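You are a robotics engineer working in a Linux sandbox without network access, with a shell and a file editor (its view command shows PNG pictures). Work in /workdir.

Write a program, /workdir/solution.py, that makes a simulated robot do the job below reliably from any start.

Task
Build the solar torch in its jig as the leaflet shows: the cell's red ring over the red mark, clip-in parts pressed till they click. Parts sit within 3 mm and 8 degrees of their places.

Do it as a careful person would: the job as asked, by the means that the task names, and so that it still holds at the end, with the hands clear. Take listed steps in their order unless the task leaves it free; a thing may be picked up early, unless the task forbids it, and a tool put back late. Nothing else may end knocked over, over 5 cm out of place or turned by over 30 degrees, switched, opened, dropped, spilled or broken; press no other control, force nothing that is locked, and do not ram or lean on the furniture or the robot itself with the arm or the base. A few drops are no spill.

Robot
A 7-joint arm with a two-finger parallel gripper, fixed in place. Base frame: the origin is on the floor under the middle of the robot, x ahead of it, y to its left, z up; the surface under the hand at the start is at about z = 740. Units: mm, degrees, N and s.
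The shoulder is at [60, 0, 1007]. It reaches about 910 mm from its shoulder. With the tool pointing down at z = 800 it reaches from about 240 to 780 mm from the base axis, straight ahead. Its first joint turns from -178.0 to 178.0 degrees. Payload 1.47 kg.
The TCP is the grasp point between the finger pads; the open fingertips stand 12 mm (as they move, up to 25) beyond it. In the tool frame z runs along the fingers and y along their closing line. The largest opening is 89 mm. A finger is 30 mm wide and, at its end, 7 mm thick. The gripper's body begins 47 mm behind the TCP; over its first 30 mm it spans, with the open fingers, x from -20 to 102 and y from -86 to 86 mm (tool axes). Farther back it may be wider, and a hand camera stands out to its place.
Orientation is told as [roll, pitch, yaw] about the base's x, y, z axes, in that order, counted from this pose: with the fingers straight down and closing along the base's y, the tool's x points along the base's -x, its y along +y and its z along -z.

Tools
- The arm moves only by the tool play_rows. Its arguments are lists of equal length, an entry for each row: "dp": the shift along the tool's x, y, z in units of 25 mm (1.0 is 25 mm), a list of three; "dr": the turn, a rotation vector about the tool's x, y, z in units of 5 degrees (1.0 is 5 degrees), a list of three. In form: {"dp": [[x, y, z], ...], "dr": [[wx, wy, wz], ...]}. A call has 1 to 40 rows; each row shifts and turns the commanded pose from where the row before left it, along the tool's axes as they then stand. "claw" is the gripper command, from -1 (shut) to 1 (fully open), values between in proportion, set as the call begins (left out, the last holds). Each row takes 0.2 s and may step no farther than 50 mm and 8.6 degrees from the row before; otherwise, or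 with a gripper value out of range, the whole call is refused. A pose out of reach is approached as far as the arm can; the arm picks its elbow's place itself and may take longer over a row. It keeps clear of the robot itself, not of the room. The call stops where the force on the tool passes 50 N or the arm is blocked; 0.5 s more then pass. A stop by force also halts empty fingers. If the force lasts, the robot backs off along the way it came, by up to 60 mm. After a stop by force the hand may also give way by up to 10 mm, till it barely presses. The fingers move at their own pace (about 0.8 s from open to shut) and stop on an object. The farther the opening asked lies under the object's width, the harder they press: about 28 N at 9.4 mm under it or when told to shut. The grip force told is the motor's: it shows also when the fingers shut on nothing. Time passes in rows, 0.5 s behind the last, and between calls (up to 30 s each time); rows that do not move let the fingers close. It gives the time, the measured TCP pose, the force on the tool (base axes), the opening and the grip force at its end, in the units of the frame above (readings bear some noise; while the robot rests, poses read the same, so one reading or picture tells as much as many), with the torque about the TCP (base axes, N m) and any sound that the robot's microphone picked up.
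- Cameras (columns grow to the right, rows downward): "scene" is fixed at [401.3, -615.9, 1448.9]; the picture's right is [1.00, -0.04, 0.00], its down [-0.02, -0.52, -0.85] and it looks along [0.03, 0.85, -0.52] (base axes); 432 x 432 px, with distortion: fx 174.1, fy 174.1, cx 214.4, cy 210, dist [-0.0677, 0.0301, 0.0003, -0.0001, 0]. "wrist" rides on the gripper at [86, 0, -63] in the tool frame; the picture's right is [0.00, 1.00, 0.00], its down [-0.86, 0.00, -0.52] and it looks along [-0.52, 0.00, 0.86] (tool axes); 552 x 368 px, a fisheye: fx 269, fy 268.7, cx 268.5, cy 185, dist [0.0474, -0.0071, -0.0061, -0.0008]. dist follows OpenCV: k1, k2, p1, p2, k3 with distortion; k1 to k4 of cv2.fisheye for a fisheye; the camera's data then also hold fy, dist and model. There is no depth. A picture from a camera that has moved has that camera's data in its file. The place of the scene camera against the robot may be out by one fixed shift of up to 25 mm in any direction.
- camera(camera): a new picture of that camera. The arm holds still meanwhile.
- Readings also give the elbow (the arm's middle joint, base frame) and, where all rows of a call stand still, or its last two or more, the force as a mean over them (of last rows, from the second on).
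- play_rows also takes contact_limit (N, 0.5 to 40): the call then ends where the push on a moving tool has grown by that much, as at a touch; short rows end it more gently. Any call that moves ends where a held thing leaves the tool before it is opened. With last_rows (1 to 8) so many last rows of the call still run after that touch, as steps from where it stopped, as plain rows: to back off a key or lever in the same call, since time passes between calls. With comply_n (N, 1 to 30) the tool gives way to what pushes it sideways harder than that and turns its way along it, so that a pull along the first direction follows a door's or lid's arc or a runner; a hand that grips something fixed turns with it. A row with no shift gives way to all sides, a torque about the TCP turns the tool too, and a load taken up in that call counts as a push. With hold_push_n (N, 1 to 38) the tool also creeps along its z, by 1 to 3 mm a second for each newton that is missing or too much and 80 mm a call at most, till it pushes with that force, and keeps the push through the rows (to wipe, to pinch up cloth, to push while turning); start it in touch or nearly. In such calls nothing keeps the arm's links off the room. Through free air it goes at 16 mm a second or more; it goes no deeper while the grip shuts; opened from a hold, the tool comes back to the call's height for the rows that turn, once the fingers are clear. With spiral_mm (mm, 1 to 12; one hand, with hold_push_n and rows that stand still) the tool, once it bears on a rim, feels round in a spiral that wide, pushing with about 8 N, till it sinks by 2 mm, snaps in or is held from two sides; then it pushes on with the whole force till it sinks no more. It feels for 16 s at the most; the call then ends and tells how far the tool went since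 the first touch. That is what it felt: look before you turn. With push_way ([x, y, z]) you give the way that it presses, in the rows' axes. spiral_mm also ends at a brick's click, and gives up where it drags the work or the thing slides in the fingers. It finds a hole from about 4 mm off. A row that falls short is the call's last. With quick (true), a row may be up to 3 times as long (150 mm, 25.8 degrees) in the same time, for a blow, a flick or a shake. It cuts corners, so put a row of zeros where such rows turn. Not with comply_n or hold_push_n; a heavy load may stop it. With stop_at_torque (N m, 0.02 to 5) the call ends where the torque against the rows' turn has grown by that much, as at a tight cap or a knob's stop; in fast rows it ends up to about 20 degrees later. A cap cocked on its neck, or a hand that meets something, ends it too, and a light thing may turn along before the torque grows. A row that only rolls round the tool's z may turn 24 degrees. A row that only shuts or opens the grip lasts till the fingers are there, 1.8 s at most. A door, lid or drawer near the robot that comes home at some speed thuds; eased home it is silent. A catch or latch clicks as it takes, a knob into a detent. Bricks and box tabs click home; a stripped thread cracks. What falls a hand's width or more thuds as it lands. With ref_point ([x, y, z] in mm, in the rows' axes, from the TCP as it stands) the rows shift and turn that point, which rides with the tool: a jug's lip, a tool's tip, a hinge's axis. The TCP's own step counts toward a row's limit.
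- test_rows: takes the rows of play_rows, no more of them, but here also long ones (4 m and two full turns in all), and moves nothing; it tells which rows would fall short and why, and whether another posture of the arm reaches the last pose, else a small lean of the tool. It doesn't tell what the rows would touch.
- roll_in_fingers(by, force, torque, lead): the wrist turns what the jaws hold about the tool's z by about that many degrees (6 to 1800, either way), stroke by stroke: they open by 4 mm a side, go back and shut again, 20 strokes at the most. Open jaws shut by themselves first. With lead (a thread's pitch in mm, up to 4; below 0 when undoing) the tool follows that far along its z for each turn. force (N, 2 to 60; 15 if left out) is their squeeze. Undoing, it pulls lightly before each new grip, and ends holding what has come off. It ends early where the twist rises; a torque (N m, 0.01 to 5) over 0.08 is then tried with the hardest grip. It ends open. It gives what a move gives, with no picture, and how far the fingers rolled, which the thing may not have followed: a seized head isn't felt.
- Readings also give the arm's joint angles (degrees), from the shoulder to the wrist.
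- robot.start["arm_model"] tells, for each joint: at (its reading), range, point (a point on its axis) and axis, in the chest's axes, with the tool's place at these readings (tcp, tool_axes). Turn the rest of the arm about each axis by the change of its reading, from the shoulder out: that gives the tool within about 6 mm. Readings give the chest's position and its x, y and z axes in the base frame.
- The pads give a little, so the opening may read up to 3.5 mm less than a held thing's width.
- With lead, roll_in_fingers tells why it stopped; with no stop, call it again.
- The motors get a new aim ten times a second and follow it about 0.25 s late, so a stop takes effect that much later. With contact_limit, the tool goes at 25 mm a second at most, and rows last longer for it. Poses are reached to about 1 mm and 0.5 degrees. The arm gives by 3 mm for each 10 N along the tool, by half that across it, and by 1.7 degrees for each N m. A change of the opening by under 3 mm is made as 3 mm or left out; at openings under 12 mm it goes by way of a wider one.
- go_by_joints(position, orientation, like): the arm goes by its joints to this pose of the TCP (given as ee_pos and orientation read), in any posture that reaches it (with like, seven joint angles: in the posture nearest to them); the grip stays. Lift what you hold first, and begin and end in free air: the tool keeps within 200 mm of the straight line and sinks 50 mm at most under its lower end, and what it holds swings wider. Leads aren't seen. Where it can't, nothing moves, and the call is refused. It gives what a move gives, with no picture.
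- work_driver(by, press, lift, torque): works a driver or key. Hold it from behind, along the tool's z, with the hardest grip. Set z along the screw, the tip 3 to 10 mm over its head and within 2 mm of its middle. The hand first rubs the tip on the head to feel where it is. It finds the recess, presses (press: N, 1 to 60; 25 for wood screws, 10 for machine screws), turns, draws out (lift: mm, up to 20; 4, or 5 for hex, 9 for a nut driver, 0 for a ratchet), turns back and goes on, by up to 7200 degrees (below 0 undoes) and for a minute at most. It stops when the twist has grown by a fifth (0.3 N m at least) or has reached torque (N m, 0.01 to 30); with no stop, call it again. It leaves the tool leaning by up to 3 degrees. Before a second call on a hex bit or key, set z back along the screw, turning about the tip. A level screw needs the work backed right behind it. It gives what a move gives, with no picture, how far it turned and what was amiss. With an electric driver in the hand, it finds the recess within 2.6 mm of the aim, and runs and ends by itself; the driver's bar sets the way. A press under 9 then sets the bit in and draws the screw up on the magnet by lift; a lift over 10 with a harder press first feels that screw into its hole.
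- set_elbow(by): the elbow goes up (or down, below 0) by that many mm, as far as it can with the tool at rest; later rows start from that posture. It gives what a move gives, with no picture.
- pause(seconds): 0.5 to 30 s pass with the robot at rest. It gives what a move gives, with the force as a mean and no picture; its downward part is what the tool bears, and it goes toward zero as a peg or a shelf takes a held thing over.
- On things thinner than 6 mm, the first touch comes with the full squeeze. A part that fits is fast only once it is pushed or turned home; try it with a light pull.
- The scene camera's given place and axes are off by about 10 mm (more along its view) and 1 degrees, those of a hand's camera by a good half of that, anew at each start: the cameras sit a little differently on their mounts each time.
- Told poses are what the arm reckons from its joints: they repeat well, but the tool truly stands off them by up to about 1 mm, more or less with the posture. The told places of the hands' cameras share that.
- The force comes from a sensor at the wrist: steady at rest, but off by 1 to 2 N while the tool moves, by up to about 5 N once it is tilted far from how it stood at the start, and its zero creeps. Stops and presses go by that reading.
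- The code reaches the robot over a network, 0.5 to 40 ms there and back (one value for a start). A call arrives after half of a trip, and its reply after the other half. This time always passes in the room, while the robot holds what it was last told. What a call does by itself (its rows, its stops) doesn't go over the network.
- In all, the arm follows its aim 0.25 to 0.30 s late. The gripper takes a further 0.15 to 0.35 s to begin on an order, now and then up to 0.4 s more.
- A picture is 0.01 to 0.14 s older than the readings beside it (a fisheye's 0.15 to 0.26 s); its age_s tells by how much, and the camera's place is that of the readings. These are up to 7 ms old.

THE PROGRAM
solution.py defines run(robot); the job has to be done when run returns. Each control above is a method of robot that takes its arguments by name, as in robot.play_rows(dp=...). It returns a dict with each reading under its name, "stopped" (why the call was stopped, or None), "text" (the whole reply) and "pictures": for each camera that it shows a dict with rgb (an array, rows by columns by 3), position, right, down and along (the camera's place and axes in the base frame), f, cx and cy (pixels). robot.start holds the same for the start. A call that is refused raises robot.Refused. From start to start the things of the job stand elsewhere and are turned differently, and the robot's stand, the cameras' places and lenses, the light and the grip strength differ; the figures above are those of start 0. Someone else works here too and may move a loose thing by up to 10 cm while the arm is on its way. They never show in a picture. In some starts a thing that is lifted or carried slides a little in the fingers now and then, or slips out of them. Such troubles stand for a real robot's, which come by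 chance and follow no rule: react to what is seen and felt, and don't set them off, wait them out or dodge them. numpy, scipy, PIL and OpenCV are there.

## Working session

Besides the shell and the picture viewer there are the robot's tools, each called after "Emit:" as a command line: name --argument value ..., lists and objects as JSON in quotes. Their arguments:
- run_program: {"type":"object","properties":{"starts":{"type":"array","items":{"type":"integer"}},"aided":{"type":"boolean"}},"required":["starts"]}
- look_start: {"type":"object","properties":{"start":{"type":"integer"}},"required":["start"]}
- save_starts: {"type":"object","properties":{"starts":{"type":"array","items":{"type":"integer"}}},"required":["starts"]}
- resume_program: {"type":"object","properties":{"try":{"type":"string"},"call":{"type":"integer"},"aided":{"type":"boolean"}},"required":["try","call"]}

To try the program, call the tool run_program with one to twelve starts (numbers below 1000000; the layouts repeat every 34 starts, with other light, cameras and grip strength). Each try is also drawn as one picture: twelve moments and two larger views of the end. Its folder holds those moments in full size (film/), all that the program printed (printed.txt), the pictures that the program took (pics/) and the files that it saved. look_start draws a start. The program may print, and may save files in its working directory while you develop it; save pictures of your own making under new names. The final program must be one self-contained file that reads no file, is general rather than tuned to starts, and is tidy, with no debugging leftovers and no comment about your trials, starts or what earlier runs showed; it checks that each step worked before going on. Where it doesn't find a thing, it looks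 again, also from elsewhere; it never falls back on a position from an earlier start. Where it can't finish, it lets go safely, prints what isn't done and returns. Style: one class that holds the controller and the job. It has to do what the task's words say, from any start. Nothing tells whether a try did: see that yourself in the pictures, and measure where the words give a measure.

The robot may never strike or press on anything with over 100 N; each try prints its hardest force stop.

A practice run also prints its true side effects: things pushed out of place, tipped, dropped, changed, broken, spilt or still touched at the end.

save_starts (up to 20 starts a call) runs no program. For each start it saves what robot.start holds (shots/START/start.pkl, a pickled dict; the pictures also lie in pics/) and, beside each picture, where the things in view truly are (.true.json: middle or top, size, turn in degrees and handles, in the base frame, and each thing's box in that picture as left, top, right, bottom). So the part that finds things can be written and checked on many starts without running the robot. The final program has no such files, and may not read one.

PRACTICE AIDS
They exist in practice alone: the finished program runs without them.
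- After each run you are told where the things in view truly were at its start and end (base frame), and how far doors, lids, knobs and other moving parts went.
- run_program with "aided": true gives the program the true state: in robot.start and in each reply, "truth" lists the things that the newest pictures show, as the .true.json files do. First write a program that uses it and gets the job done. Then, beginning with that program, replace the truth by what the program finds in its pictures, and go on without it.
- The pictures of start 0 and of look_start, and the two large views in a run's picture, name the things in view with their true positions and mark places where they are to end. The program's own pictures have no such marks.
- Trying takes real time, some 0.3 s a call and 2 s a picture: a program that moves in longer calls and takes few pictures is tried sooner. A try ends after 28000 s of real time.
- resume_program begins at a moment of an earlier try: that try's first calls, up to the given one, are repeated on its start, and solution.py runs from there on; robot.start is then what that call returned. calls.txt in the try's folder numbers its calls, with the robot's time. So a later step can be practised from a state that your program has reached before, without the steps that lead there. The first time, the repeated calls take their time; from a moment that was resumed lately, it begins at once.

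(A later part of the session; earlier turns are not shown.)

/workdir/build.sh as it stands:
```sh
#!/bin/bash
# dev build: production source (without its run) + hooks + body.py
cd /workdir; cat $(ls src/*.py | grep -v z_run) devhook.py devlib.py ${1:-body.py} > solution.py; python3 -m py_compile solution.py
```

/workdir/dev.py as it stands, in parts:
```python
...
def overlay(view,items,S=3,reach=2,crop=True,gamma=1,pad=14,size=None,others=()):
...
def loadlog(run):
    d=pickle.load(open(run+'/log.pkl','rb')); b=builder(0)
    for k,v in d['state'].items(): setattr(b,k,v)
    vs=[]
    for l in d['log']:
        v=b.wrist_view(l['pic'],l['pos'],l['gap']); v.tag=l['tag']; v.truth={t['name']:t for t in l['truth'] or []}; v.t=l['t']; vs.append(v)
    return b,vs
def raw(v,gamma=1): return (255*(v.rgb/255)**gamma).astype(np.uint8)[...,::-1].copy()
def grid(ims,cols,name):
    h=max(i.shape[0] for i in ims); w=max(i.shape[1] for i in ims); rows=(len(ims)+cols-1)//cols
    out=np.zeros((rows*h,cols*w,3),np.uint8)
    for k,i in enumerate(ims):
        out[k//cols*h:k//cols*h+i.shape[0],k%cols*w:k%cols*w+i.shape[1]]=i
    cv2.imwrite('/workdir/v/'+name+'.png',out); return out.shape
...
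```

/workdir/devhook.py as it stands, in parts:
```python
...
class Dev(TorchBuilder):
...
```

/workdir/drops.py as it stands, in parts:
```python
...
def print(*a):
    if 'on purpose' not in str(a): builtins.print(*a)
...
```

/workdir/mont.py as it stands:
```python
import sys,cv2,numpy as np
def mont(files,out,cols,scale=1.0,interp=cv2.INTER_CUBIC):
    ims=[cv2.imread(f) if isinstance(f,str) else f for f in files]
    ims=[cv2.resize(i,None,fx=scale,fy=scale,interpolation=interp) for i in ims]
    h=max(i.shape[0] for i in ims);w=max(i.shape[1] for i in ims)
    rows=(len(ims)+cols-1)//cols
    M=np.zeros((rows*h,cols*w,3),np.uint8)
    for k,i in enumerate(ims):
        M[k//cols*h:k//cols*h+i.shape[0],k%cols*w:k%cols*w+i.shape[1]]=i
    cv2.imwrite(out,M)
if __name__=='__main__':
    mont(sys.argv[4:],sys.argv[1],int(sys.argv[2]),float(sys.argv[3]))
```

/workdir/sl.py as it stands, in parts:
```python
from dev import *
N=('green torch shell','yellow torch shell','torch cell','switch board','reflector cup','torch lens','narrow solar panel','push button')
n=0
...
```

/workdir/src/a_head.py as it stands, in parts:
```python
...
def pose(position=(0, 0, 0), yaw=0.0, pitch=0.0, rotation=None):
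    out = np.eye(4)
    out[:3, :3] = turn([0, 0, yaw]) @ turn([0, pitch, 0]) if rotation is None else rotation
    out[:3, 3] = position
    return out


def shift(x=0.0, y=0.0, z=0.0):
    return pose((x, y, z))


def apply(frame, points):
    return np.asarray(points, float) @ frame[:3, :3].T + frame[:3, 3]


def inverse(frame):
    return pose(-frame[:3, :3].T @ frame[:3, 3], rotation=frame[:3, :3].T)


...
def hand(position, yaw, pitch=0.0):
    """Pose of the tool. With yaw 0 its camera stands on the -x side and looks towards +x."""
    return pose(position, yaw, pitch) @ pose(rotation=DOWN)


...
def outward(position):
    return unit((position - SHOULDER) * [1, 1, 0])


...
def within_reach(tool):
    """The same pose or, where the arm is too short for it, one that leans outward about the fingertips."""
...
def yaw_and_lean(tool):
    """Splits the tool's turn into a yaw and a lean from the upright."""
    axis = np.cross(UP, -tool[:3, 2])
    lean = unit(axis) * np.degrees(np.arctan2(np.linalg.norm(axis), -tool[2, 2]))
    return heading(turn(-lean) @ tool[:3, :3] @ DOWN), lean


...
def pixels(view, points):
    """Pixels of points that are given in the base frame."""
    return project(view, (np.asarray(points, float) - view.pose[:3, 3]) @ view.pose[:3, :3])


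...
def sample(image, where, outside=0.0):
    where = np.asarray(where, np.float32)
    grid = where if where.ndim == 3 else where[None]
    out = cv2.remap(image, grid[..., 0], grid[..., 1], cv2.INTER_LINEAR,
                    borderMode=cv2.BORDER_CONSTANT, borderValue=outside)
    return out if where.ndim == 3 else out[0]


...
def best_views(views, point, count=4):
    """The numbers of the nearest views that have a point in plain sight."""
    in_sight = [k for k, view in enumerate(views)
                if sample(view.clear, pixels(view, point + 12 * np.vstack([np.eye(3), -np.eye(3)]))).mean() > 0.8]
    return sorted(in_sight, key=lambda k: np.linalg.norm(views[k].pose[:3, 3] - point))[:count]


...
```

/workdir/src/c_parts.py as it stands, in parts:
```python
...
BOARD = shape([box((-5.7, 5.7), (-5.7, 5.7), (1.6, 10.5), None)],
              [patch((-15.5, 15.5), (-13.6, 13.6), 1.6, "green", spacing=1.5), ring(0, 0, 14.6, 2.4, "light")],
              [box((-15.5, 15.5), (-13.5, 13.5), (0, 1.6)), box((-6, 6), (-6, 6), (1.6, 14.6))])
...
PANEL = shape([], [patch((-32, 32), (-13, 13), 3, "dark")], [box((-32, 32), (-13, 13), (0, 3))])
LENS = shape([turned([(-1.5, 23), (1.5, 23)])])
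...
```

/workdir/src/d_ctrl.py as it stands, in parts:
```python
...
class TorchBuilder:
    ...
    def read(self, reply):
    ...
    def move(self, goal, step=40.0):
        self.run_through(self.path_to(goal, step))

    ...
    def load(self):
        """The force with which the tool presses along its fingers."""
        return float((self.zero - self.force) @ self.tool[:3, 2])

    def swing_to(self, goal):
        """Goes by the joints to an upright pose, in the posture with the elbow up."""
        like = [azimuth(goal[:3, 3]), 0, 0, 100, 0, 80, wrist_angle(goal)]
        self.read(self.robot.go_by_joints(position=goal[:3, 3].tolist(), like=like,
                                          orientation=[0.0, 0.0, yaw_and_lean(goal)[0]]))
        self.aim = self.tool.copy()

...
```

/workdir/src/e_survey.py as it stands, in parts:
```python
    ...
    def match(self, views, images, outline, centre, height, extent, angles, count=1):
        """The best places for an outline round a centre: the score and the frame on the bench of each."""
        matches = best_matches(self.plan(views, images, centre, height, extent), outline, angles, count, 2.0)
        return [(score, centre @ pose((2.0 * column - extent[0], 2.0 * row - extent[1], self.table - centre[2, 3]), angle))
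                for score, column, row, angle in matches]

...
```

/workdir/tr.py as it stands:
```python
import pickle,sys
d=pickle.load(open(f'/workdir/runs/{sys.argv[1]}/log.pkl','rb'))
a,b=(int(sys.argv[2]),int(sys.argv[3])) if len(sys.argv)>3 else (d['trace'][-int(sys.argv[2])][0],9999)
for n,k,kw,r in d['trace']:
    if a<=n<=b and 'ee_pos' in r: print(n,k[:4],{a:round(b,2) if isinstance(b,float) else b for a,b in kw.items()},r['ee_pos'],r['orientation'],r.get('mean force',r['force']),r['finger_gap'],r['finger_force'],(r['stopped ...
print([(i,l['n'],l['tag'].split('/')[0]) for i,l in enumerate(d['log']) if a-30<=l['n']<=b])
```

```bash
cd /workdir; cat > oor.py <<'E'
import pickle,sys,glob,re
for r in sorted(glob.glob(f'/workdir/runs/{sys.argv[1]}*/log.pkl')):
    d=pickle.load(open(r,'rb')); c=0
    for n,k,kw,x in d['trace']:
        if 'out of reach' in x.get('text','') and c<int(sys.argv[2]):
            c+=1; print(r.split('/')[3],n,x['ee_pos'],x['orientation'],x['joint angles'],re.search(r'out of reach[^\n]*',x['text']).group(0)[45:])
E
python3 oor.py 033 3; python3 oor.py 032 2; python3 oor.py 031 2; cat dev.py; python3 notes.py 033 'DROP|GIVEUP'
```

```text
033_start8 518 [603.9, -179.9, 859.8] [0.0, 0.1, 17.7] [-72.3, 89.4, 103.9, 94.5, -88.3, 104.0, -175.3] n: row 8 (row 8: joint 7 at its end (1 is at the shoulder); short by 13.0 mm and 6.0 degrees)
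033_start8 519 [603.8, -179.8, 859.7] [0.0, 0.1, 17.7] [-72.3, 89.3, 103.9, 94.4, -88.2, 103.9, -175.3] n: row 2 (row 2: joint 7 at its end (1 is at the shoulder); short by 23.0 mm and 7.0 degrees)
033_start8 520 [603.8, -179.8, 859.7] [0.0, 0.1, 17.7] [-72.3, 89.4, 103.9, 94.4, -88.2, 103.9, -175.3] n: row 2 (row 2: joint 7 at its end (1 is at the shoulder); short by 23.0 mm and 7.0 degrees)
032_start25 262 [720.8, 279.5, 860.1] [-0.1, 0.0, 89.4] [23.5, 71.6, -3.1, 21.8, 2.9, 86.5, 113.0] n: row 6 (row 6: the arm is stretched; short by 31.0 mm and 0.0 degrees)
032_start25 265 [722.6, 274.8, 860.4] [-0.1, 0.0, 89.1] [23.1, 71.8, -3.1, 21.5, 3.0, 86.7, 112.9] n: row 2 (row 2: the arm is stretched; short by 31.0 mm and 1.0 degrees)
032_start29 256 [762.6, 145.5, 861.0] [-0.2, 0.2, 90.5] [11.3, 72.5, 2.6, 20.0, -2.7, 87.3, 101.7] n: row 7 (row 7: the arm is stretched; short by 8.0 mm and 0.0 degrees)
032_start29 294 [725.6, 266.2, 860.7] [-0.1, 0.1, 90.1] [21.5, 69.7, 1.4, 25.1, -1.4, 85.1, 112.0] n: row 8 (row 8: the arm is stretched; short by 13.0 mm and 0.0 degrees)
032_start31 97 [778.7, 8.5, 860.5] [-0.4, -0.1, 96.8] [-0.9, 72.1, 8.3, 21.0, -7.8, 86.7, 85.3] n: row 3 (row 3: the arm is stretched; short by 24.0 mm and 0.0 degrees)
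032_start31 100 [781.7, -13.6, 837.8] [-0.4, 0.1, 97.3] [-1.3, 74.2, 1.3, 20.7, -1.3, 84.7, 81.8] n: row 1 (row 1: the arm is stretched; short by 4.0 mm and 0.0 degrees)
032_start33 206 [557.1, 37.8, 832.5] [-1.0, 0.3, -0.3] [-169.7, -16.2, 174.1, 120.2, 1.0, 44.0, -175.7] n: row 1 (row 1: joint 3, 7 at its end (1 is at the shoulder); short by 4.0 mm and 2.0 degrees)
032_start33 208 [557.5, 37.9, 832.5] [-1.3, -0.5, -0.2] [-169.2, -15.8, 173.8, 121.0, 0.6, 42.9, -175.4] n: row 1 (row 1: joint 3, 7 at its end (1 is at the shoulder); short by 4.0 mm and 3.0 degrees)
import glob,pickle,sys,types,os
import numpy as np, cv2
from mont import mont
np.set_printoptions(suppress=True,linewidth=200,precision=2)
src=''.join(open(f).read() for f in sorted(glob.glob('/workdir/src/*.py')))
open('/workdir/_S.py','w').write(src)
from _S import *
import _S
class FakeRobot:
    def __init__(s,start=0): s.start=pickle.load(open(f'/workdir/shots/{start}/start.pkl','rb'))
def builder(start=0): return TorchBuilder(FakeRobot(start))
def oldviews(b,run,idx,bias=(0,0,0)):
    out=[]
    for i in idx:
        d=pickle.load(open(f'{run}/p{i:03d}.pkl','rb')); p=d['pictures']['wrist']
        R=np.array([p['right'],p['down'],p['along']]).T@CAMERA[:3,:3].T
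        out.append(b.wrist_view(p,p['position']-R@CAMERA[:3,3]-bias,d['last']['finger_gap']))
    return out
def overlay(view,items,S=3,reach=2,crop=True,gamma=1,pad=14,size=None,others=()):
    im=cv2.resize((255*(view.rgb/255)**gamma).astype(np.uint8),None,fx=S,fy=S,interpolation=cv2.INTER_CUBIC)[...,::-1].copy()
    U=[]
    for fig,fr in items:
        t=trace_edges(fig,fr,view,reach,[(view.hand,view.tool),*others])
        if not len(t): continue
        at=pixels(view,apply(fr,t[:,:3])); U.append(at)
        ok=(np.abs(((at-t[:,3:5])*t[:,5:7]).sum(1))<.9)&(t[:,7]>.3)
        for u,o in zip(at,ok):
            cv2.circle(im,tuple(((u+.5)*S*8-4).astype(int)),8,(255,0,255) if o else (0,0,255),-1,cv2.LINE_AA,3)
    if crop and U:
        U=np.vstack(U);a=np.maximum(U.min(0)-pad,0).astype(int)*S;c=(U.max(0)+pad).astype(int)*S
        im=im[a[1]:c[1],a[0]:c[0]]
    if size:
        k=min(size[0]/im.shape[1],size[1]/im.shape[0]); im=cv2.resize(im,None,fx=k,fy=k,interpolation=cv2.INTER_AREA if k<1 else cv2.INTER_CUBIC)
    return im
def show(f): return f'{f[:3,3].round(2)} yaw {heading(f):.2f} pitch {-np.degrees(np.arcsin(f[2,0])):.2f} roll {np.degrees(np.arctan2(f[2,1],f[2,2])):.2f}'
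def mshow(m):
    d=inverse(CAMERA)@m; return f'{d[:3,3].round(2)} {turn_vector(d[:3,:3]).round(2)}'
def loadlog(run):
    d=pickle.load(open(run+'/log.pkl','rb')); b=builder(0)
    for k,v in d['state'].items(): setattr(b,k,v)
    vs=[]
    for l in d['log']:
        v=b.wrist_view(l['pic'],l['pos'],l['gap']); v.tag=l['tag']; v.truth={t['name']:t for t in l['truth'] or []}; v.t=l['t']; vs.append(v)
    return b,vs
def raw(v,gamma=1): return (255*(v.rgb/255)**gamma).astype(np.uint8)[...,::-1].copy()
def grid(ims,cols,name):
    h=max(i.shape[0] for i in ims); w=max(i.shape[1] for i in ims); rows=(len(ims)+cols-1)//cols
    out=np.zeros((rows*h,cols*w,3),np.uint8)
    for k,i in enumerate(ims):
        out[k//cols*h:k//cols*h+i.shape[0],k%cols*w:k%cols*w+i.shape[1]]=i
    cv2.imwrite('/workdir/v/'+name+'.png',out); return out.shape
def truth_things(b,vs):
    T=b.truth; ov=vs[9:12]
    sc,f=b.match(ov,'grey',rectangle(120,45),b.jig@shift(y=150),14,(260,160),range(-15,16,3))
    H=b.fit(ov,[b.target(HOLDER,f,(8,8,0,0,0,4))],(8,5,3,2)).frame
    g,y=T['green torch shell'],T['yellow torch shell']
    return [(JIG,b.jig),(HOLDER,H),(CELL,H@shift(-75,-24,18)),(BOARD,H@shift(-5,20,22)),(PANEL,H@shift(-75,22,22)),(LENS,H@shift(104,14,26)),
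      (GREEN,pose((*g['centre'][:2],b.table+22.5),g['yaw'],-4.2)),(YELLOW,pose((*y['centre'][:2],b.table),y['yaw']))]
== 033_start25
72 DROP green shell 14 16 (-24.7 0.2 120.5 y0.0 p-0.0 r180.0)
133 DROP cell 22 26 (-41.0 0.6 119.9 y-0.2 p-0.0 r179.7)
152 GIVEUP cell the fingers have no room at the cell
166 DROP switch board 7 9 (14.3 -0.7 120.2 y-0.3 p0.1 r179.7)
197 GIVEUP switch board the switch board was not found
== 033_start28
49 DROP green shell 6 14 (-91.0 -26.2 121.0 y29.2 p-1.6 r-178.7)
105 DROP cell 3 26 (-71.0 111.6 120.5 y146.7 p0.2 r-179.9)
175 DROP switch board 7 11 (14.5 -0.7 120.0 y0.1 p-0.0 r-179.9)
230 GIVEUP switch board the switch board was not found
252 DROP reflector 5 18 (-118.5 61.2 119.5 y51.2 p-15.6 r-168.4)
343 DROP lens 9 10 (87.2 -0.3 120.0 y179.8 p-0.1 r179.9)
404 GIVEUP lens the lens was not found
421 DROP yellow shell 1 12 (129.9 -69.7 120.8 y42.2 p-0.4 r-179.7)
486 DROP solar panel 4 11 (-52.1 67.7 119.9 y-1.1 p0.2 r-179.8)
559 GIVEUP solar panel the solar panel was not found
575 DROP push button 2 14 (119.7 76.5 120.3 y60.5 p0.1 r-179.9)
== 033_start31
47 DROP green shell 15 17 (-24.7 -0.5 120.6 y0.0 p-0.1 r179.9)
== 033_start4
78 DROP green shell 12 15 (-24.6 1.0 121.2 y0.2 p0.2 r179.7)
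139 DROP cell 12 26 (-55.6 51.2 120.3 y78.9 p-0.0 r-179.9)
200 DROP switch board 2 10 (2.7 93.1 120.2 y0.6 p0.1 r180.0)
265 DROP reflector 6 9 (69.1 -0.2 119.2 y0.2 p0.1 r179.9)
328 DROP lens 8 10 (87.0 0.4 119.2 y-179.9 p0.0 r179.7)
511 GIVEUP lens a step failed again and again
530 DROP yellow shell 6 17 (102.7 29.2 120.0 y53.9 p-0.3 r-179.9)
== 033_start6
74 DROP green shell 10 15 (-37.4 -8.5 121.1 y7.0 p-0.2 r-179.6)
== 033_start8
45 DROP green shell 5 17 (-114.5 -54.7 119.5 y59.5 p-2.1 r-178.3)
136 DROP cell 8 25 (-63.8 59.1 119.5 y104.2 p-0.0 r180.0)
155 GIVEUP cell the fingers have no room at the cell
169 DROP switch board 2 9 (4.0 69.3 120.1 y-2.2 p-0.2 r-179.9)
228 DROP reflector 11 28 (-51.1 94.2 120.3 y94.2 p3.3 r-163.8)
323 DROP lens 4 8 (88.9 0.4 119.0 y-179.8 p0.1 r179.4)
502 GIVEUP lens a step failed again and again
```

```bash
cd /workdir; cat > post.py <<'E'
import pickle,sys,glob,re,numpy as np
for pre in sys.argv[1:]:
  for r in sorted(glob.glob(f'/workdir/runs/{pre}*/log.pkl')):
    d=pickle.load(open(r,'rb')); T=[(n,x) for n,k,kw,x in d['trace'] if 'joint angles' in x]
    J=np.array([x['joint angles'] for n,x in T]); e=np.array([x['elbow'][2] for n,x in T])
    big=np.flatnonzero(abs(J[:,2])>45)
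    print(r.split('/')[3],'j3',abs(J[:,2]).max().round(),'j5',abs(J[:,4]).max().round(),'j7',abs(J[:,6]).max().round(),'elb',e.min().round(),'first',T[big[0]][0] if len(big) else None,len(big), J[big[0]].round() if len(big) else '')
E
python3 post.py 031 032 033
cat > dropview.py <<'E'
import sys,glob,pickle,re
from dev import *
TN={'green shell':'green torch shell','cell':'torch cell','switch board':'switch board','reflector':'reflector cup','lens':'torch lens','yellow shell':'yellow torch shell','solar panel':'narrow solar panel','push button':'push button'}
ims=[]
for r in sorted(glob.glob(f'runs/{sys.argv[1]}*')):
    d=pickle.load(open(r+'/log.pkl','rb')); b,vs=loadlog(r)
    for t in d['notes']:
        m=re.match(r'(\d+) DROP ([a-z ]+) \d',t)
        if not m or (len(sys.argv)>2 and not re.search(sys.argv[2],m.group(2))): continue
        n,name=int(m.group(1)),m.group(2)
        c=[(v,v.truth[TN[name]]) for v,l in zip(vs,d['log']) if n<l['n']<n+24 and TN[name] in v.truth][:3]
        if not c: print(r,name,'unseen'); continue
        P=np.array(c[0][1]['centre'],float)
        k=best_views([v for v,_ in c],P,1) or [0]; v=c[k[0]][0]
        u=pixels(v,P); h=85 if 'shell' in name else 45
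        im=cv2.warpAffine(raw(v,.8),np.array([[105/h,0,105-u[0]*105/h],[0,105/h,105-u[1]*105/h]]),(210,210),flags=cv2.INTER_CUBIC)
        q=apply(inverse(b.jig),P)
        cv2.putText(im,f'{r[14:]} {name[:6]} {q[0]:.0f},{q[1]:.0f},{q[2]:.0f}',(2,12),0,.42,(255,255,255),1,cv2.LINE_AA); ims.append((list(TN).index(name),im))
print(grid([i for _,i in sorted(ims,key=lambda t:t[0])],6,'a'))
E
python3 dropview.py 033
```

```text
031_start17 j3 41.0 j5 38.0 j7 168.0 elb 1123.0 first None 0 
031_start18 j3 53.0 j5 48.0 j7 169.0 elb 1109.0 first 58 14 [-14.  23.  46. 114. -21.  52.  46.]
031_start19 j3 60.0 j5 55.0 j7 156.0 elb 1111.0 first 16 34 [-42.  26.  52. 122.  13.  40. -95.]
031_start21 j3 47.0 j5 50.0 j7 166.0 elb 1136.0 first 80 3 [-111.   44.   47.   85.  -34.   65.  -52.]
032_start23 j3 39.0 j5 48.0 j7 162.0 elb 1090.0 first None 0 
032_start24 j3 85.0 j5 55.0 j7 163.0 elb 1113.0 first 14 62 [-38.  28.  51. 117. -29.  49. -60.]
032_start25 j3 55.0 j5 52.0 j7 154.0 elb 1005.0 first 16 13 [-44.  39.  55. 109.  -5.  44. -83.]
032_start26 j3 28.0 j5 45.0 j7 175.0 elb 1100.0 first None 0 
032_start27 j3 70.0 j5 57.0 j7 158.0 elb 1091.0 first 14 32 [-36.  29.  53. 117. -31.  49. -55.]
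032_start28 j3 38.0 j5 58.0 j7 173.0 elb 1122.0 first None 0 
032_start29 j3 58.0 j5 51.0 j7 174.0 elb 1045.0 first 16 22 [-53.  38.  50. 105.  -0.  53. -99.]
032_start30 j3 34.0 j5 46.0 j7 174.0 elb 1140.0 first None 0 
032_start31 j3 49.0 j5 36.0 j7 173.0 elb 1017.0 first 16 2 [-52.  37.  49. 105.   0.  53. -99.]
032_start32 j3 82.0 j5 57.0 j7 171.0 elb 1116.0 first 14 46 [-33.  29.  52. 116. -30.  49. -55.]
032_start33 j3 175.0 j5 57.0 j7 176.0 elb 1079.0 first 16 202 [ -50.   23.   46.  120.   15.   47. -107.]
033_start25 j3 91.0 j5 51.0 j7 154.0 elb 1097.0 first 16 37 [-44.  40.  56. 109.  -6.  44. -83.]
033_start28 j3 69.0 j5 51.0 j7 140.0 elb 1121.0 first 321 10 [-38.  42. -69. 114.  46.  58. 140.]
033_start31 j3 49.0 j5 31.0 j7 140.0 elb 1080.0 first 16 3 [-52.  38.  49. 105.   1.  53. -99.]
033_start4 j3 64.0 j5 132.0 j7 171.0 elb 1138.0 first 340 17 [-32.  48.  53.  83. -40.  68. -89.]
033_start6 j3 77.0 j5 32.0 j7 134.0 elb 1221.0 first 138 3 [ 62.   7. -61. 132.   8.  45.  -4.]
033_start8 j3 104.0 j5 88.0 j7 175.0 elb 1023.0 first 240 40 [-30.  38.  46.  94. -30.  60. -90.]
(840, 1260, 3)
```

View /workdir/v/a.png

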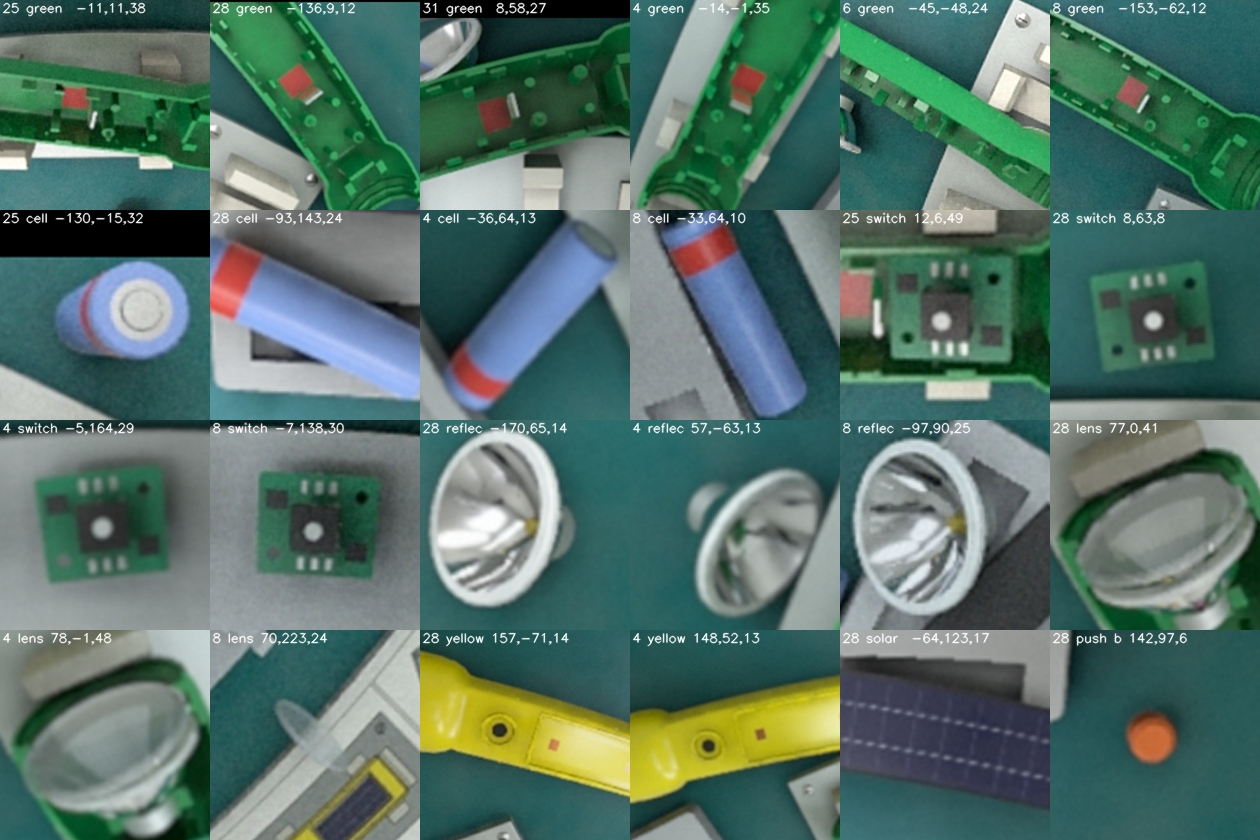

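```bash
cd /workdir
python3 notes.py 033_start25 . 4; python3 tr.py 033_start25 5 | cut -c1-200; python3 - <<'E'
import pickle
d=pickle.load(open('runs/032_start33/log.pkl','rb'))
last=None
for n,k,kw,r in d['trace']:
    if 'joint angles' in r and n<215:
        j=r['joint angles']
        if last is None or abs(j[2]-last)>18: print(n,r['ee_pos'],r['orientation'],j,r['elbow']); last=j[2]
E
```

```text
== 033_start25
197 GIVEUP switch board the switch board was not found
203 looked reflector 0.84 (-0.1 -108.3 20.0 y175.7 p-32.2 r0.0)
204 grip reflector 9.1 (True, 45.6, 57.6, (-94.46956092316881, array([32.11, -2.51,  0.  ])))
208 last look (-0.7 -0.1 -0.4 y0.0 p0.1 r0.0) 0.91
213 play {} [497.9, 167.8, 777.2] [-0.4, 32.0, -94.7] [-0.34, 0.35, 0.07] 45.4 28.5  
214 play {} [498.0, 168.0, 802.0] [-0.4, 32.0, -94.7] [-0.41, 0.11, -0.09] 45.4 28.1  
215 play {} [501.9, 166.4, 860.4] [-3.7, 31.0, -101.3] [-0.4, 0.2, 0.1] 33.9 0.1 stopped in row 4: the held thing left the tool; the commanded pose is  
216 play {'claw': 1.0} [502.0, 166.2, 860.3] [-3.7, 31.1, -101.3] [-0.39, 0.12, 0.03] 88.3 0.1  
217 play {} [501.9, 166.3, 910.5] [-3.7, 31.1, -101.3] [-0.37, 0.3, 0.35] 88.3 0.0  
[(50, 183, 'view_of'), (51, 185, 'view_of'), (52, 187, 'overview'), (53, 189, 'overview'), (54, 191, 'overview'), (55, 193, 'view_of'), (56, 195, 'view_of'), (57, 197, 'view_of'), (58, 199, 'view_of')
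1 [517.1, -24.3, 974.1] [0.2, 0.2, 177.4] [-9.7, -2.6, 6.6, 118.7, 0.1, 63.7, -0.5] [98.9, -1.1, 1302.0]
10 [520.8, 78.4, 826.7] [-0.1, -0.1, -179.9] [-16.2, 12.9, 26.1, 127.7, -8.4, 41.0, 15.7] [174.1, -9.1, 1282.0]
16 [552.4, 32.3, 844.7] [0.3, 27.8, -89.4] [-50.0, 23.3, 46.5, 120.5, 15.2, 46.9, -106.9] [184.8, -90.0, 1261.9]
20 [600.8, -111.7, 953.9] [0.0, 17.8, -179.7] [-35.8, 5.6, 23.5, 118.9, 2.8, 38.6, -14.9] [134.0, -28.1, 1294.1]
28 [547.3, 64.9, 860.3] [-0.3, -0.2, -89.9] [-38.7, 17.9, 48.7, 120.1, -17.8, 49.6, -69.6] [180.8, -46.1, 1274.9]
122 [717.5, 128.6, 861.4] [-0.3, 0.0, 90.1] [-4.9, 49.0, 26.7, 66.6, -21.4, 68.6, 111.2] [313.1, 2.1, 1163.9]
152 [760.4, -79.2, 860.5] [0.2, -0.1, -64.6] [-24.0, 66.0, 48.0, 43.6, -43.2, 82.6, -108.3] [333.0, -78.9, 1094.0]
169 [431.2, 144.4, 808.0] [0.2, -0.2, -89.5] [-58.4, 16.8, 78.0, 142.2, -28.2, 37.5, -48.3] [153.9, -53.9, 1283.9]
176 [435.9, 146.6, 861.0] [0.0, 0.1, -64.7] [-75.2, 23.8, 97.9, 138.2, -31.4, 49.8, -70.3] [139.0, -95.0, 1278.1]
178 [426.7, 151.5, 859.3] [0.0, 0.0, -179.7] [-95.2, 9.2, 117.7, 141.0, -11.7, 44.0, 31.0] [104.1, -27.2, 1300.0]
184 [432.0, 207.8, 859.3] [-0.1, -32.3, -89.0] [-108.2, -18.1, 147.3, 117.5, -16.4, 68.6, -43.3] [128.8, 117.9, 1272.0]
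205 [557.1, 37.8, 832.6] [-1.0, 0.3, -0.3] [-169.7, -16.2, 174.1, 120.2, 1.0, 44.0, -175.7] [191.0, 18.0, 1274.2]
213 [557.0, 80.0, 859.7] [0.2, 0.0, 90.5] [-107.9, -35.6, 109.1, 115.6, 40.1, 58.7, 70.9] [164.1, 160.0, 1235.0]
```

```bash
cd /workdir; cat > body.py <<'E'
def run(robot):
    b=Dev(robot); print(b.reply['joint angles'],b.reply['elbow'],b.reply['ee_pos'],b.reply['orientation'],b.reply['time'])
    for k in range(2):
        try:
            r=b.read(b.robot.set_elbow(by=100)); print(r['text'].replace('\n',' | '))
        except robot.Refused as e: print('refused',e)
    b.aim=b.tool.copy(); b.move(shift(z=60)@b.tool); print(b.reply['joint angles'])
    g=hand(b.tool[:3,3],yaw_and_lean(b.tool)[0]); b.swing_to(g); print(b.reply['text'].replace('\n',' | '))
E
./build.sh body.py
```

```text
(no output)
```

Emit:
resume_program --try "032_start33" --call 169 --aided true

```text
start 33: the program ran to its end; ended at 334 s after 4 calls; force stops 0; side effects: pt reflector is still touched; picture: runs/034_start33/film.png
truly, at the start (base frame, mm): green torch shell middle [520.0, 256.0, 751.0], turned -19.0 degrees; switch board middle [717.0, 83.0, 769.0], turned -90.0 degrees; reflector cup middle [758.0, -71.0, 753.0], turned -109.0 degrees; torch lens middle [709.0, -26.0, 766.0], turned -90.0 degrees; torch cell middle [673.0, 153.0, 758.0], turned 90.0 degrees; yellow torch shell middle [432.0, -125.0, 753.0], turned -117.0 degrees; narrow solar panel middle [719.0, 153.0, 764.0], turned -90.0 degrees; push button middle [547.0, 91.0, 753.0], turned -96.0 degrees; yellow fuse middle [552.0, -279.0, 755.0], turned -90.0 degrees; green terminal block middle [552.0, -329.0, 755.0], turned 90.0 degrees; blue terminal block middle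 [552.0, -229.0, 755.0], turned -90.0 degrees; relay middle [607.0, -329.0, 761.0], turned 90.0 degrees; grey terminal block middle [607.0, -279.0, 755.0], turned -90.0 degrees; relay middle [607.0, -229.0, 761.0], turned -90.0 degrees; component holder middle [607.0, -279.0, 746.0], turned -90.0 degrees; capacitor middle [662.0, -279.0, 765.0], turned 90.0 degrees
truly, at the end (base frame, mm): green torch shell middle [557.0, 78.0, 768.0], turned -90.0 degrees; switch board middle [558.0, 63.0, 786.0], turned -89.0 degrees; reflector cup middle [432.0, 154.0, 842.0], turned -90.0 degrees; torch lens middle [709.0, -26.0, 766.0], turned -90.0 degrees; torch cell middle [557.0, 118.0, 774.0], turned -89.0 degrees; yellow torch shell middle [432.0, -125.0, 753.0], turned -117.0 degrees; narrow solar panel middle [719.0, 153.0, 764.0], turned -90.0 degrees; mirror disc middle [522.0, 386.0, 748.0], turned -90.0 degrees; torch parts holder middle [697.0, 78.0, 759.0], turned -90.0 degrees; light bar middle [617.0, 405.0, 769.0], turned -90.0 degrees; lantern globe middle [522.0, 468.0, 777.0], turned -90.0 degrees; light bar middle [617.0, 447.0, 769.0], turned -90.0 degrees; thumb bolt middle [723.0, 402.0, 814.0], turned -90.0 degrees; light bar holder middle [617.0, 468.0, 749.0], turned -90.0 degrees; light bar middle [617.0, 489.0, 769.0], turned -90.0 degrees; blue terminal block middle [552.0, -229.0, 755.0], turned -90.0 degrees
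[-58.4, 16.8, 78.0, 142.2, -28.2, 37.5, -48.3] [153.9, -53.7, 1283.9] [431.4, 144.3, 807.9] [0.2, -0.2, -89.5] 328.9
time: 329.8 | ee_pos: [432.4, 143.8, 807.7] | orientation: [0.2, -0.2, -89.5] | force: [-0.1, 0.3, -0.2] | wrist_torque: [-0.08, -0.01, -0.01] | finger_gap: 45.1 | finger_force: 27.8 | joint angles: [-54.7, 13.0, 74.5, 142.4, -22.2, 36.0, -52.8] | elbow: [147.0, -36.1, 1289.2] | out of reach, approached as far as the arm can: row 1 | chest position: [-0.2, 0.0, 1007.1] | chest axes: [[1.0, 0.0, 0.0], [0.0, 1.0, 0.0], [0.0, 0.0, 1.0]]
time: 330.9 | ee_pos: [431.9, 144.2, 807.6] | orientation: [0.3, -0.2, -89.5] | force: [-0.2, 0.3, -0.2] | wrist_torque: [-0.07, -0.02, -0.01] | finger_gap: 45.1 | finger_force: 27.8 | joint angles: [-39.2, 6.3, 59.7, 143.2, -10.3, 33.9, -61.6] | elbow: [134.1, -2.0, 1295.0] | out of reach, approached as far as the arm can: row 1 | chest position: [-0.2, 0.0, 1007.1] | chest axes: [[1.0, 0.0, 0.0], [0.0, 1.0, 0.0], [0.0, 0.0, 1.0]]
[-39.1, -9.9, 60.1, 140.0, 11.7, 45.4, -78.2]
time: 334.4 | ee_pos: [432.3, 144.0, 867.8] | orientation: [0.2, 0.0, -89.5] | force: [-0.4, 0.4, -0.7] | wrist_torque: [-0.09, -0.05, -0.02] | finger_gap: 45.1 | finger_force: 28.0 | joint angles: [21.1, -5.1, 0.2, 140.4, -0.1, 44.4, -69.2] | elbow: [85.0, 10.0, 1303.1] | chest position: [-0.2, 0.0, 1007.1] | chest axes: [[1.0, 0.0, 0.0], [0.0, 1.0, 0.0], [0.0, 0.0, 1.0]]
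```

```bash
cd /workdir; cat > col.py <<'E'
import glob,pickle
from dev import *
for r in sorted(glob.glob('runs/032*'))+sorted(glob.glob('runs/031*')):
    b,vs=loadlog(r); d=pickle.load(open(r+'/log.pkl','rb')); st=d['marks']['survey'][1]; w=st['where']
    out=[]
    for nm,fr,pts in (('board',w['switch board'],[(x,y,1.6) for x in(-11,11) for y in(-1,0,1)]),('panel',w['solar panel'],[(x,y,3) for x in(-20,0,20) for y in(-9,0,9)]),('cell',w['cell'],[(x,0,9) for x in(-20,0,10)]),('bench',b.jig,[(x,-70,0) for x in(-60,0,60)])):
        c=np.median(np.vstack([sample(v.rgb,pixels(v,apply(fr,pts))) for v in vs[9:12]]),0)+4
        out.append(f'{nm} g{c[1]:3.0f} r/g {c[0]/c[1]:.2f} b/g {c[2]/c[1]:.2f}')
    print(r[-2:],' | '.join(out))
E
python3 col.py; python3 notes.py 033_start28 'looked (solar|lens|switch)'
```

```text
23 board g 97 r/g 0.34 b/g 0.69 | panel g 61 r/g 1.01 b/g 1.35 | cell g153 r/g 0.84 b/g 1.39 | bench g 82 r/g 0.44 b/g 0.96
24 board g102 r/g 0.35 b/g 0.68 | panel g 71 r/g 1.04 b/g 1.33 | cell g169 r/g 0.83 b/g 1.42 | bench g105 r/g 0.47 b/g 0.96
25 board g108 r/g 0.36 b/g 0.67 | panel g 56 r/g 1.02 b/g 1.48 | cell g175 r/g 0.85 b/g 1.38 | bench g100 r/g 0.50 b/g 0.98
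26 board g109 r/g 0.34 b/g 0.72 | panel g 67 r/g 0.98 b/g 1.36 | cell g167 r/g 0.81 b/g 1.42 | bench g119 r/g 0.54 b/g 1.04
27 board g 77 r/g 0.36 b/g 0.69 | panel g 42 r/g 1.00 b/g 1.50 | cell g134 r/g 0.84 b/g 1.39 | bench g 82 r/g 0.41 b/g 0.98
28 board g104 r/g 0.33 b/g 0.71 | panel g 67 r/g 0.98 b/g 1.33 | cell g166 r/g 0.81 b/g 1.41 | bench g 87 r/g 0.44 b/g 0.96
29 board g 93 r/g 0.39 b/g 0.69 | panel g 59 r/g 1.02 b/g 1.34 | cell g148 r/g 0.83 b/g 1.41 | bench g101 r/g 0.50 b/g 0.97
30 board g100 r/g 0.34 b/g 0.71 | panel g 66 r/g 0.99 b/g 1.38 | cell g169 r/g 0.80 b/g 1.43 | bench g 98 r/g 0.43 b/g 0.99
31 board g 94 r/g 0.33 b/g 0.72 | panel g 61 r/g 0.98 b/g 1.34 | cell g149 r/g 0.80 b/g 1.43 | bench g 88 r/g 0.43 b/g 0.99
32 board g 86 r/g 0.38 b/g 0.72 | panel g 65 r/g 0.98 b/g 1.32 | cell g165 r/g 0.81 b/g 1.38 | bench g101 r/g 0.46 b/g 0.96
33 board g 87 r/g 0.39 b/g 0.68 | panel g 57 r/g 1.03 b/g 1.40 | cell g153 r/g 0.83 b/g 1.40 | bench g100 r/g 0.45 b/g 1.00
17 board g 88 r/g 0.33 b/g 0.72 | panel g 62 r/g 0.97 b/g 1.35 | cell g156 r/g 0.80 b/g 1.43 | bench g 83 r/g 0.42 b/g 0.99
18 board g104 r/g 0.35 b/g 0.71 | panel g 57 r/g 0.94 b/g 1.54 | cell g165 r/g 0.78 b/g 1.46 | bench g107 r/g 0.43 b/g 1.06
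19 board g 95 r/g 0.35 b/g 0.70 | panel g 50 r/g 0.98 b/g 1.50 | cell g152 r/g 0.82 b/g 1.39 | bench g 90 r/g 0.45 b/g 0.98
21 board g106 r/g 0.35 b/g 0.71 | panel g 54 r/g 0.99 b/g 1.58 | cell g172 r/g 0.83 b/g 1.40 | bench g108 r/g 0.44 b/g 1.04
== 033_start28
162 looked switch board 0.99 (-5.3 175.9 22.0 y-2.8 p-0.0 r0.0)
182 looked switch board 0.61 (7.8 61.9 0.3 y-171.5 p-0.2 r-0.4)
188 looked switch board 0.53 (8.3 62.0 0.3 y-172.5 p0.8 r0.2)
200 looked switch board 0.58 (8.3 62.2 0.3 y-172.1 p0.2 r-0.1)
206 looked switch board 0.25 (9.8 53.6 1.1 y-167.0 p0.4 r3.5)
218 looked switch board 0.54 (8.4 62.2 0.1 y7.7 p-0.4 r-0.1)
224 looked switch board 0.54 (7.9 62.2 -0.4 y-171.8 p-0.3 r-0.6)
230 looked switch board 0.53 (8.2 62.2 -0.0 y-172.0 p-0.1 r-0.2)
330 looked lens 0.52 (102.0 160.9 26.0 y-3.2 p-0.0 r0.0)
350 looked lens 0.77 (-73.1 137.0 16.6 y87.8 p-42.1 r6.9)
356 looked lens 0.5 (-25.8 52.7 32.4 y90.5 p24.3 r-0.5)
362 looked lens 0.62 (-78.7 140.2 16.2 y86.9 p-39.4 r2.2)
368 looked lens 0.43 (-7.7 46.5 29.8 y-89.0 p-17.7 r0.8)
374 looked lens 0.71 (-67.9 140.0 14.7 y86.3 p-39.1 r3.2)
380 looked lens 0.53 (14.7 49.0 23.1 y90.6 p15.7 r0.0)
386 looked lens 0.73 (-72.7 136.6 19.5 y-93.3 p38.1 r-0.1)
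392 looked lens 0.41 (-29.7 43.5 32.4 y-90.3 p-28.0 r1.8)
398 looked lens 0.92 (-73.1 127.7 30.3 y-93.7 p40.1 r0.0)
404 looked lens 0.44 (-8.5 47.7 25.3 y-91.3 p-16.6 r0.5)
473 looked solar panel 0.76 (-74.7 182.4 22.0 y-3.2 p-0.0 r0.0)
493 looked solar panel 0.7 (-64.9 122.6 13.8 y169.4 p-0.9 r-2.6)
499 looked solar panel 0.5 (-64.5 123.2 13.5 y-10.8 p0.0 r-1.7)
511 looked solar panel 0.5 (-64.8 122.8 14.0 y168.5 p-0.0 r-0.5)
517 looked solar panel 0.52 (-64.7 123.0 14.0 y168.3 p0.4 r0.4)
523 looked solar panel 0.54 (-65.4 123.9 16.0 y-7.0 p-5.0 r0.0)
529 looked solar panel 0.48 (-64.8 123.1 13.9 y168.3 p0.2 r-1.2)
541 looked solar panel 0.5 (-64.6 123.0 13.6 y-11.4 p-0.3 r-4.0)
547 looked solar panel 0.49 (-64.6 122.8 13.9 y-11.3 p-0.2 r-0.0)
553 looked solar panel 0.48 (-64.6 123.0 13.8 y-10.6 p0.1 r-1.0)
559 looked solar panel 0.44 (-64.4 128.3 12.0 y-6.0 p-5.0 r0.0)
```

```bash
cd /workdir; cat > t2.py <<'E'
from dev import *
import pickle
r='runs/033_start28'; d=pickle.load(open(r+'/log.pkl','rb')); b,vs=loadlog(r)
V=[v for v,l in zip(vs,d['log']) if 393<=l['n']<=398]
f=b.jig@pose((-73.1,127.7,30.3),-93.7,40.1)
ims=[overlay(v,[(LENS,f)],3,size=(400,330),pad=30) for v in V]
V=[v for v,l in zip(vs,d['log']) if 495<=l['n']<=499]
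f=b.jig@pose((-64.5,123.2,13.8),-10.8)
ims+=[overlay(v,[(PANEL,f)],3,size=(400,330),pad=20) for v in V]
V=[v for v,l in zip(vs,d['log']) if 184<=l['n']<=188]
f=b.jig@pose((8.3,62.1,0.2),-172)
ims+=[overlay(v,[(BOARD,f)],5,size=(400,330),pad=20) for v in V]
print(grid(ims,3,'a'))
E
python3 t2.py
```

```text
(990, 1200, 3)
```

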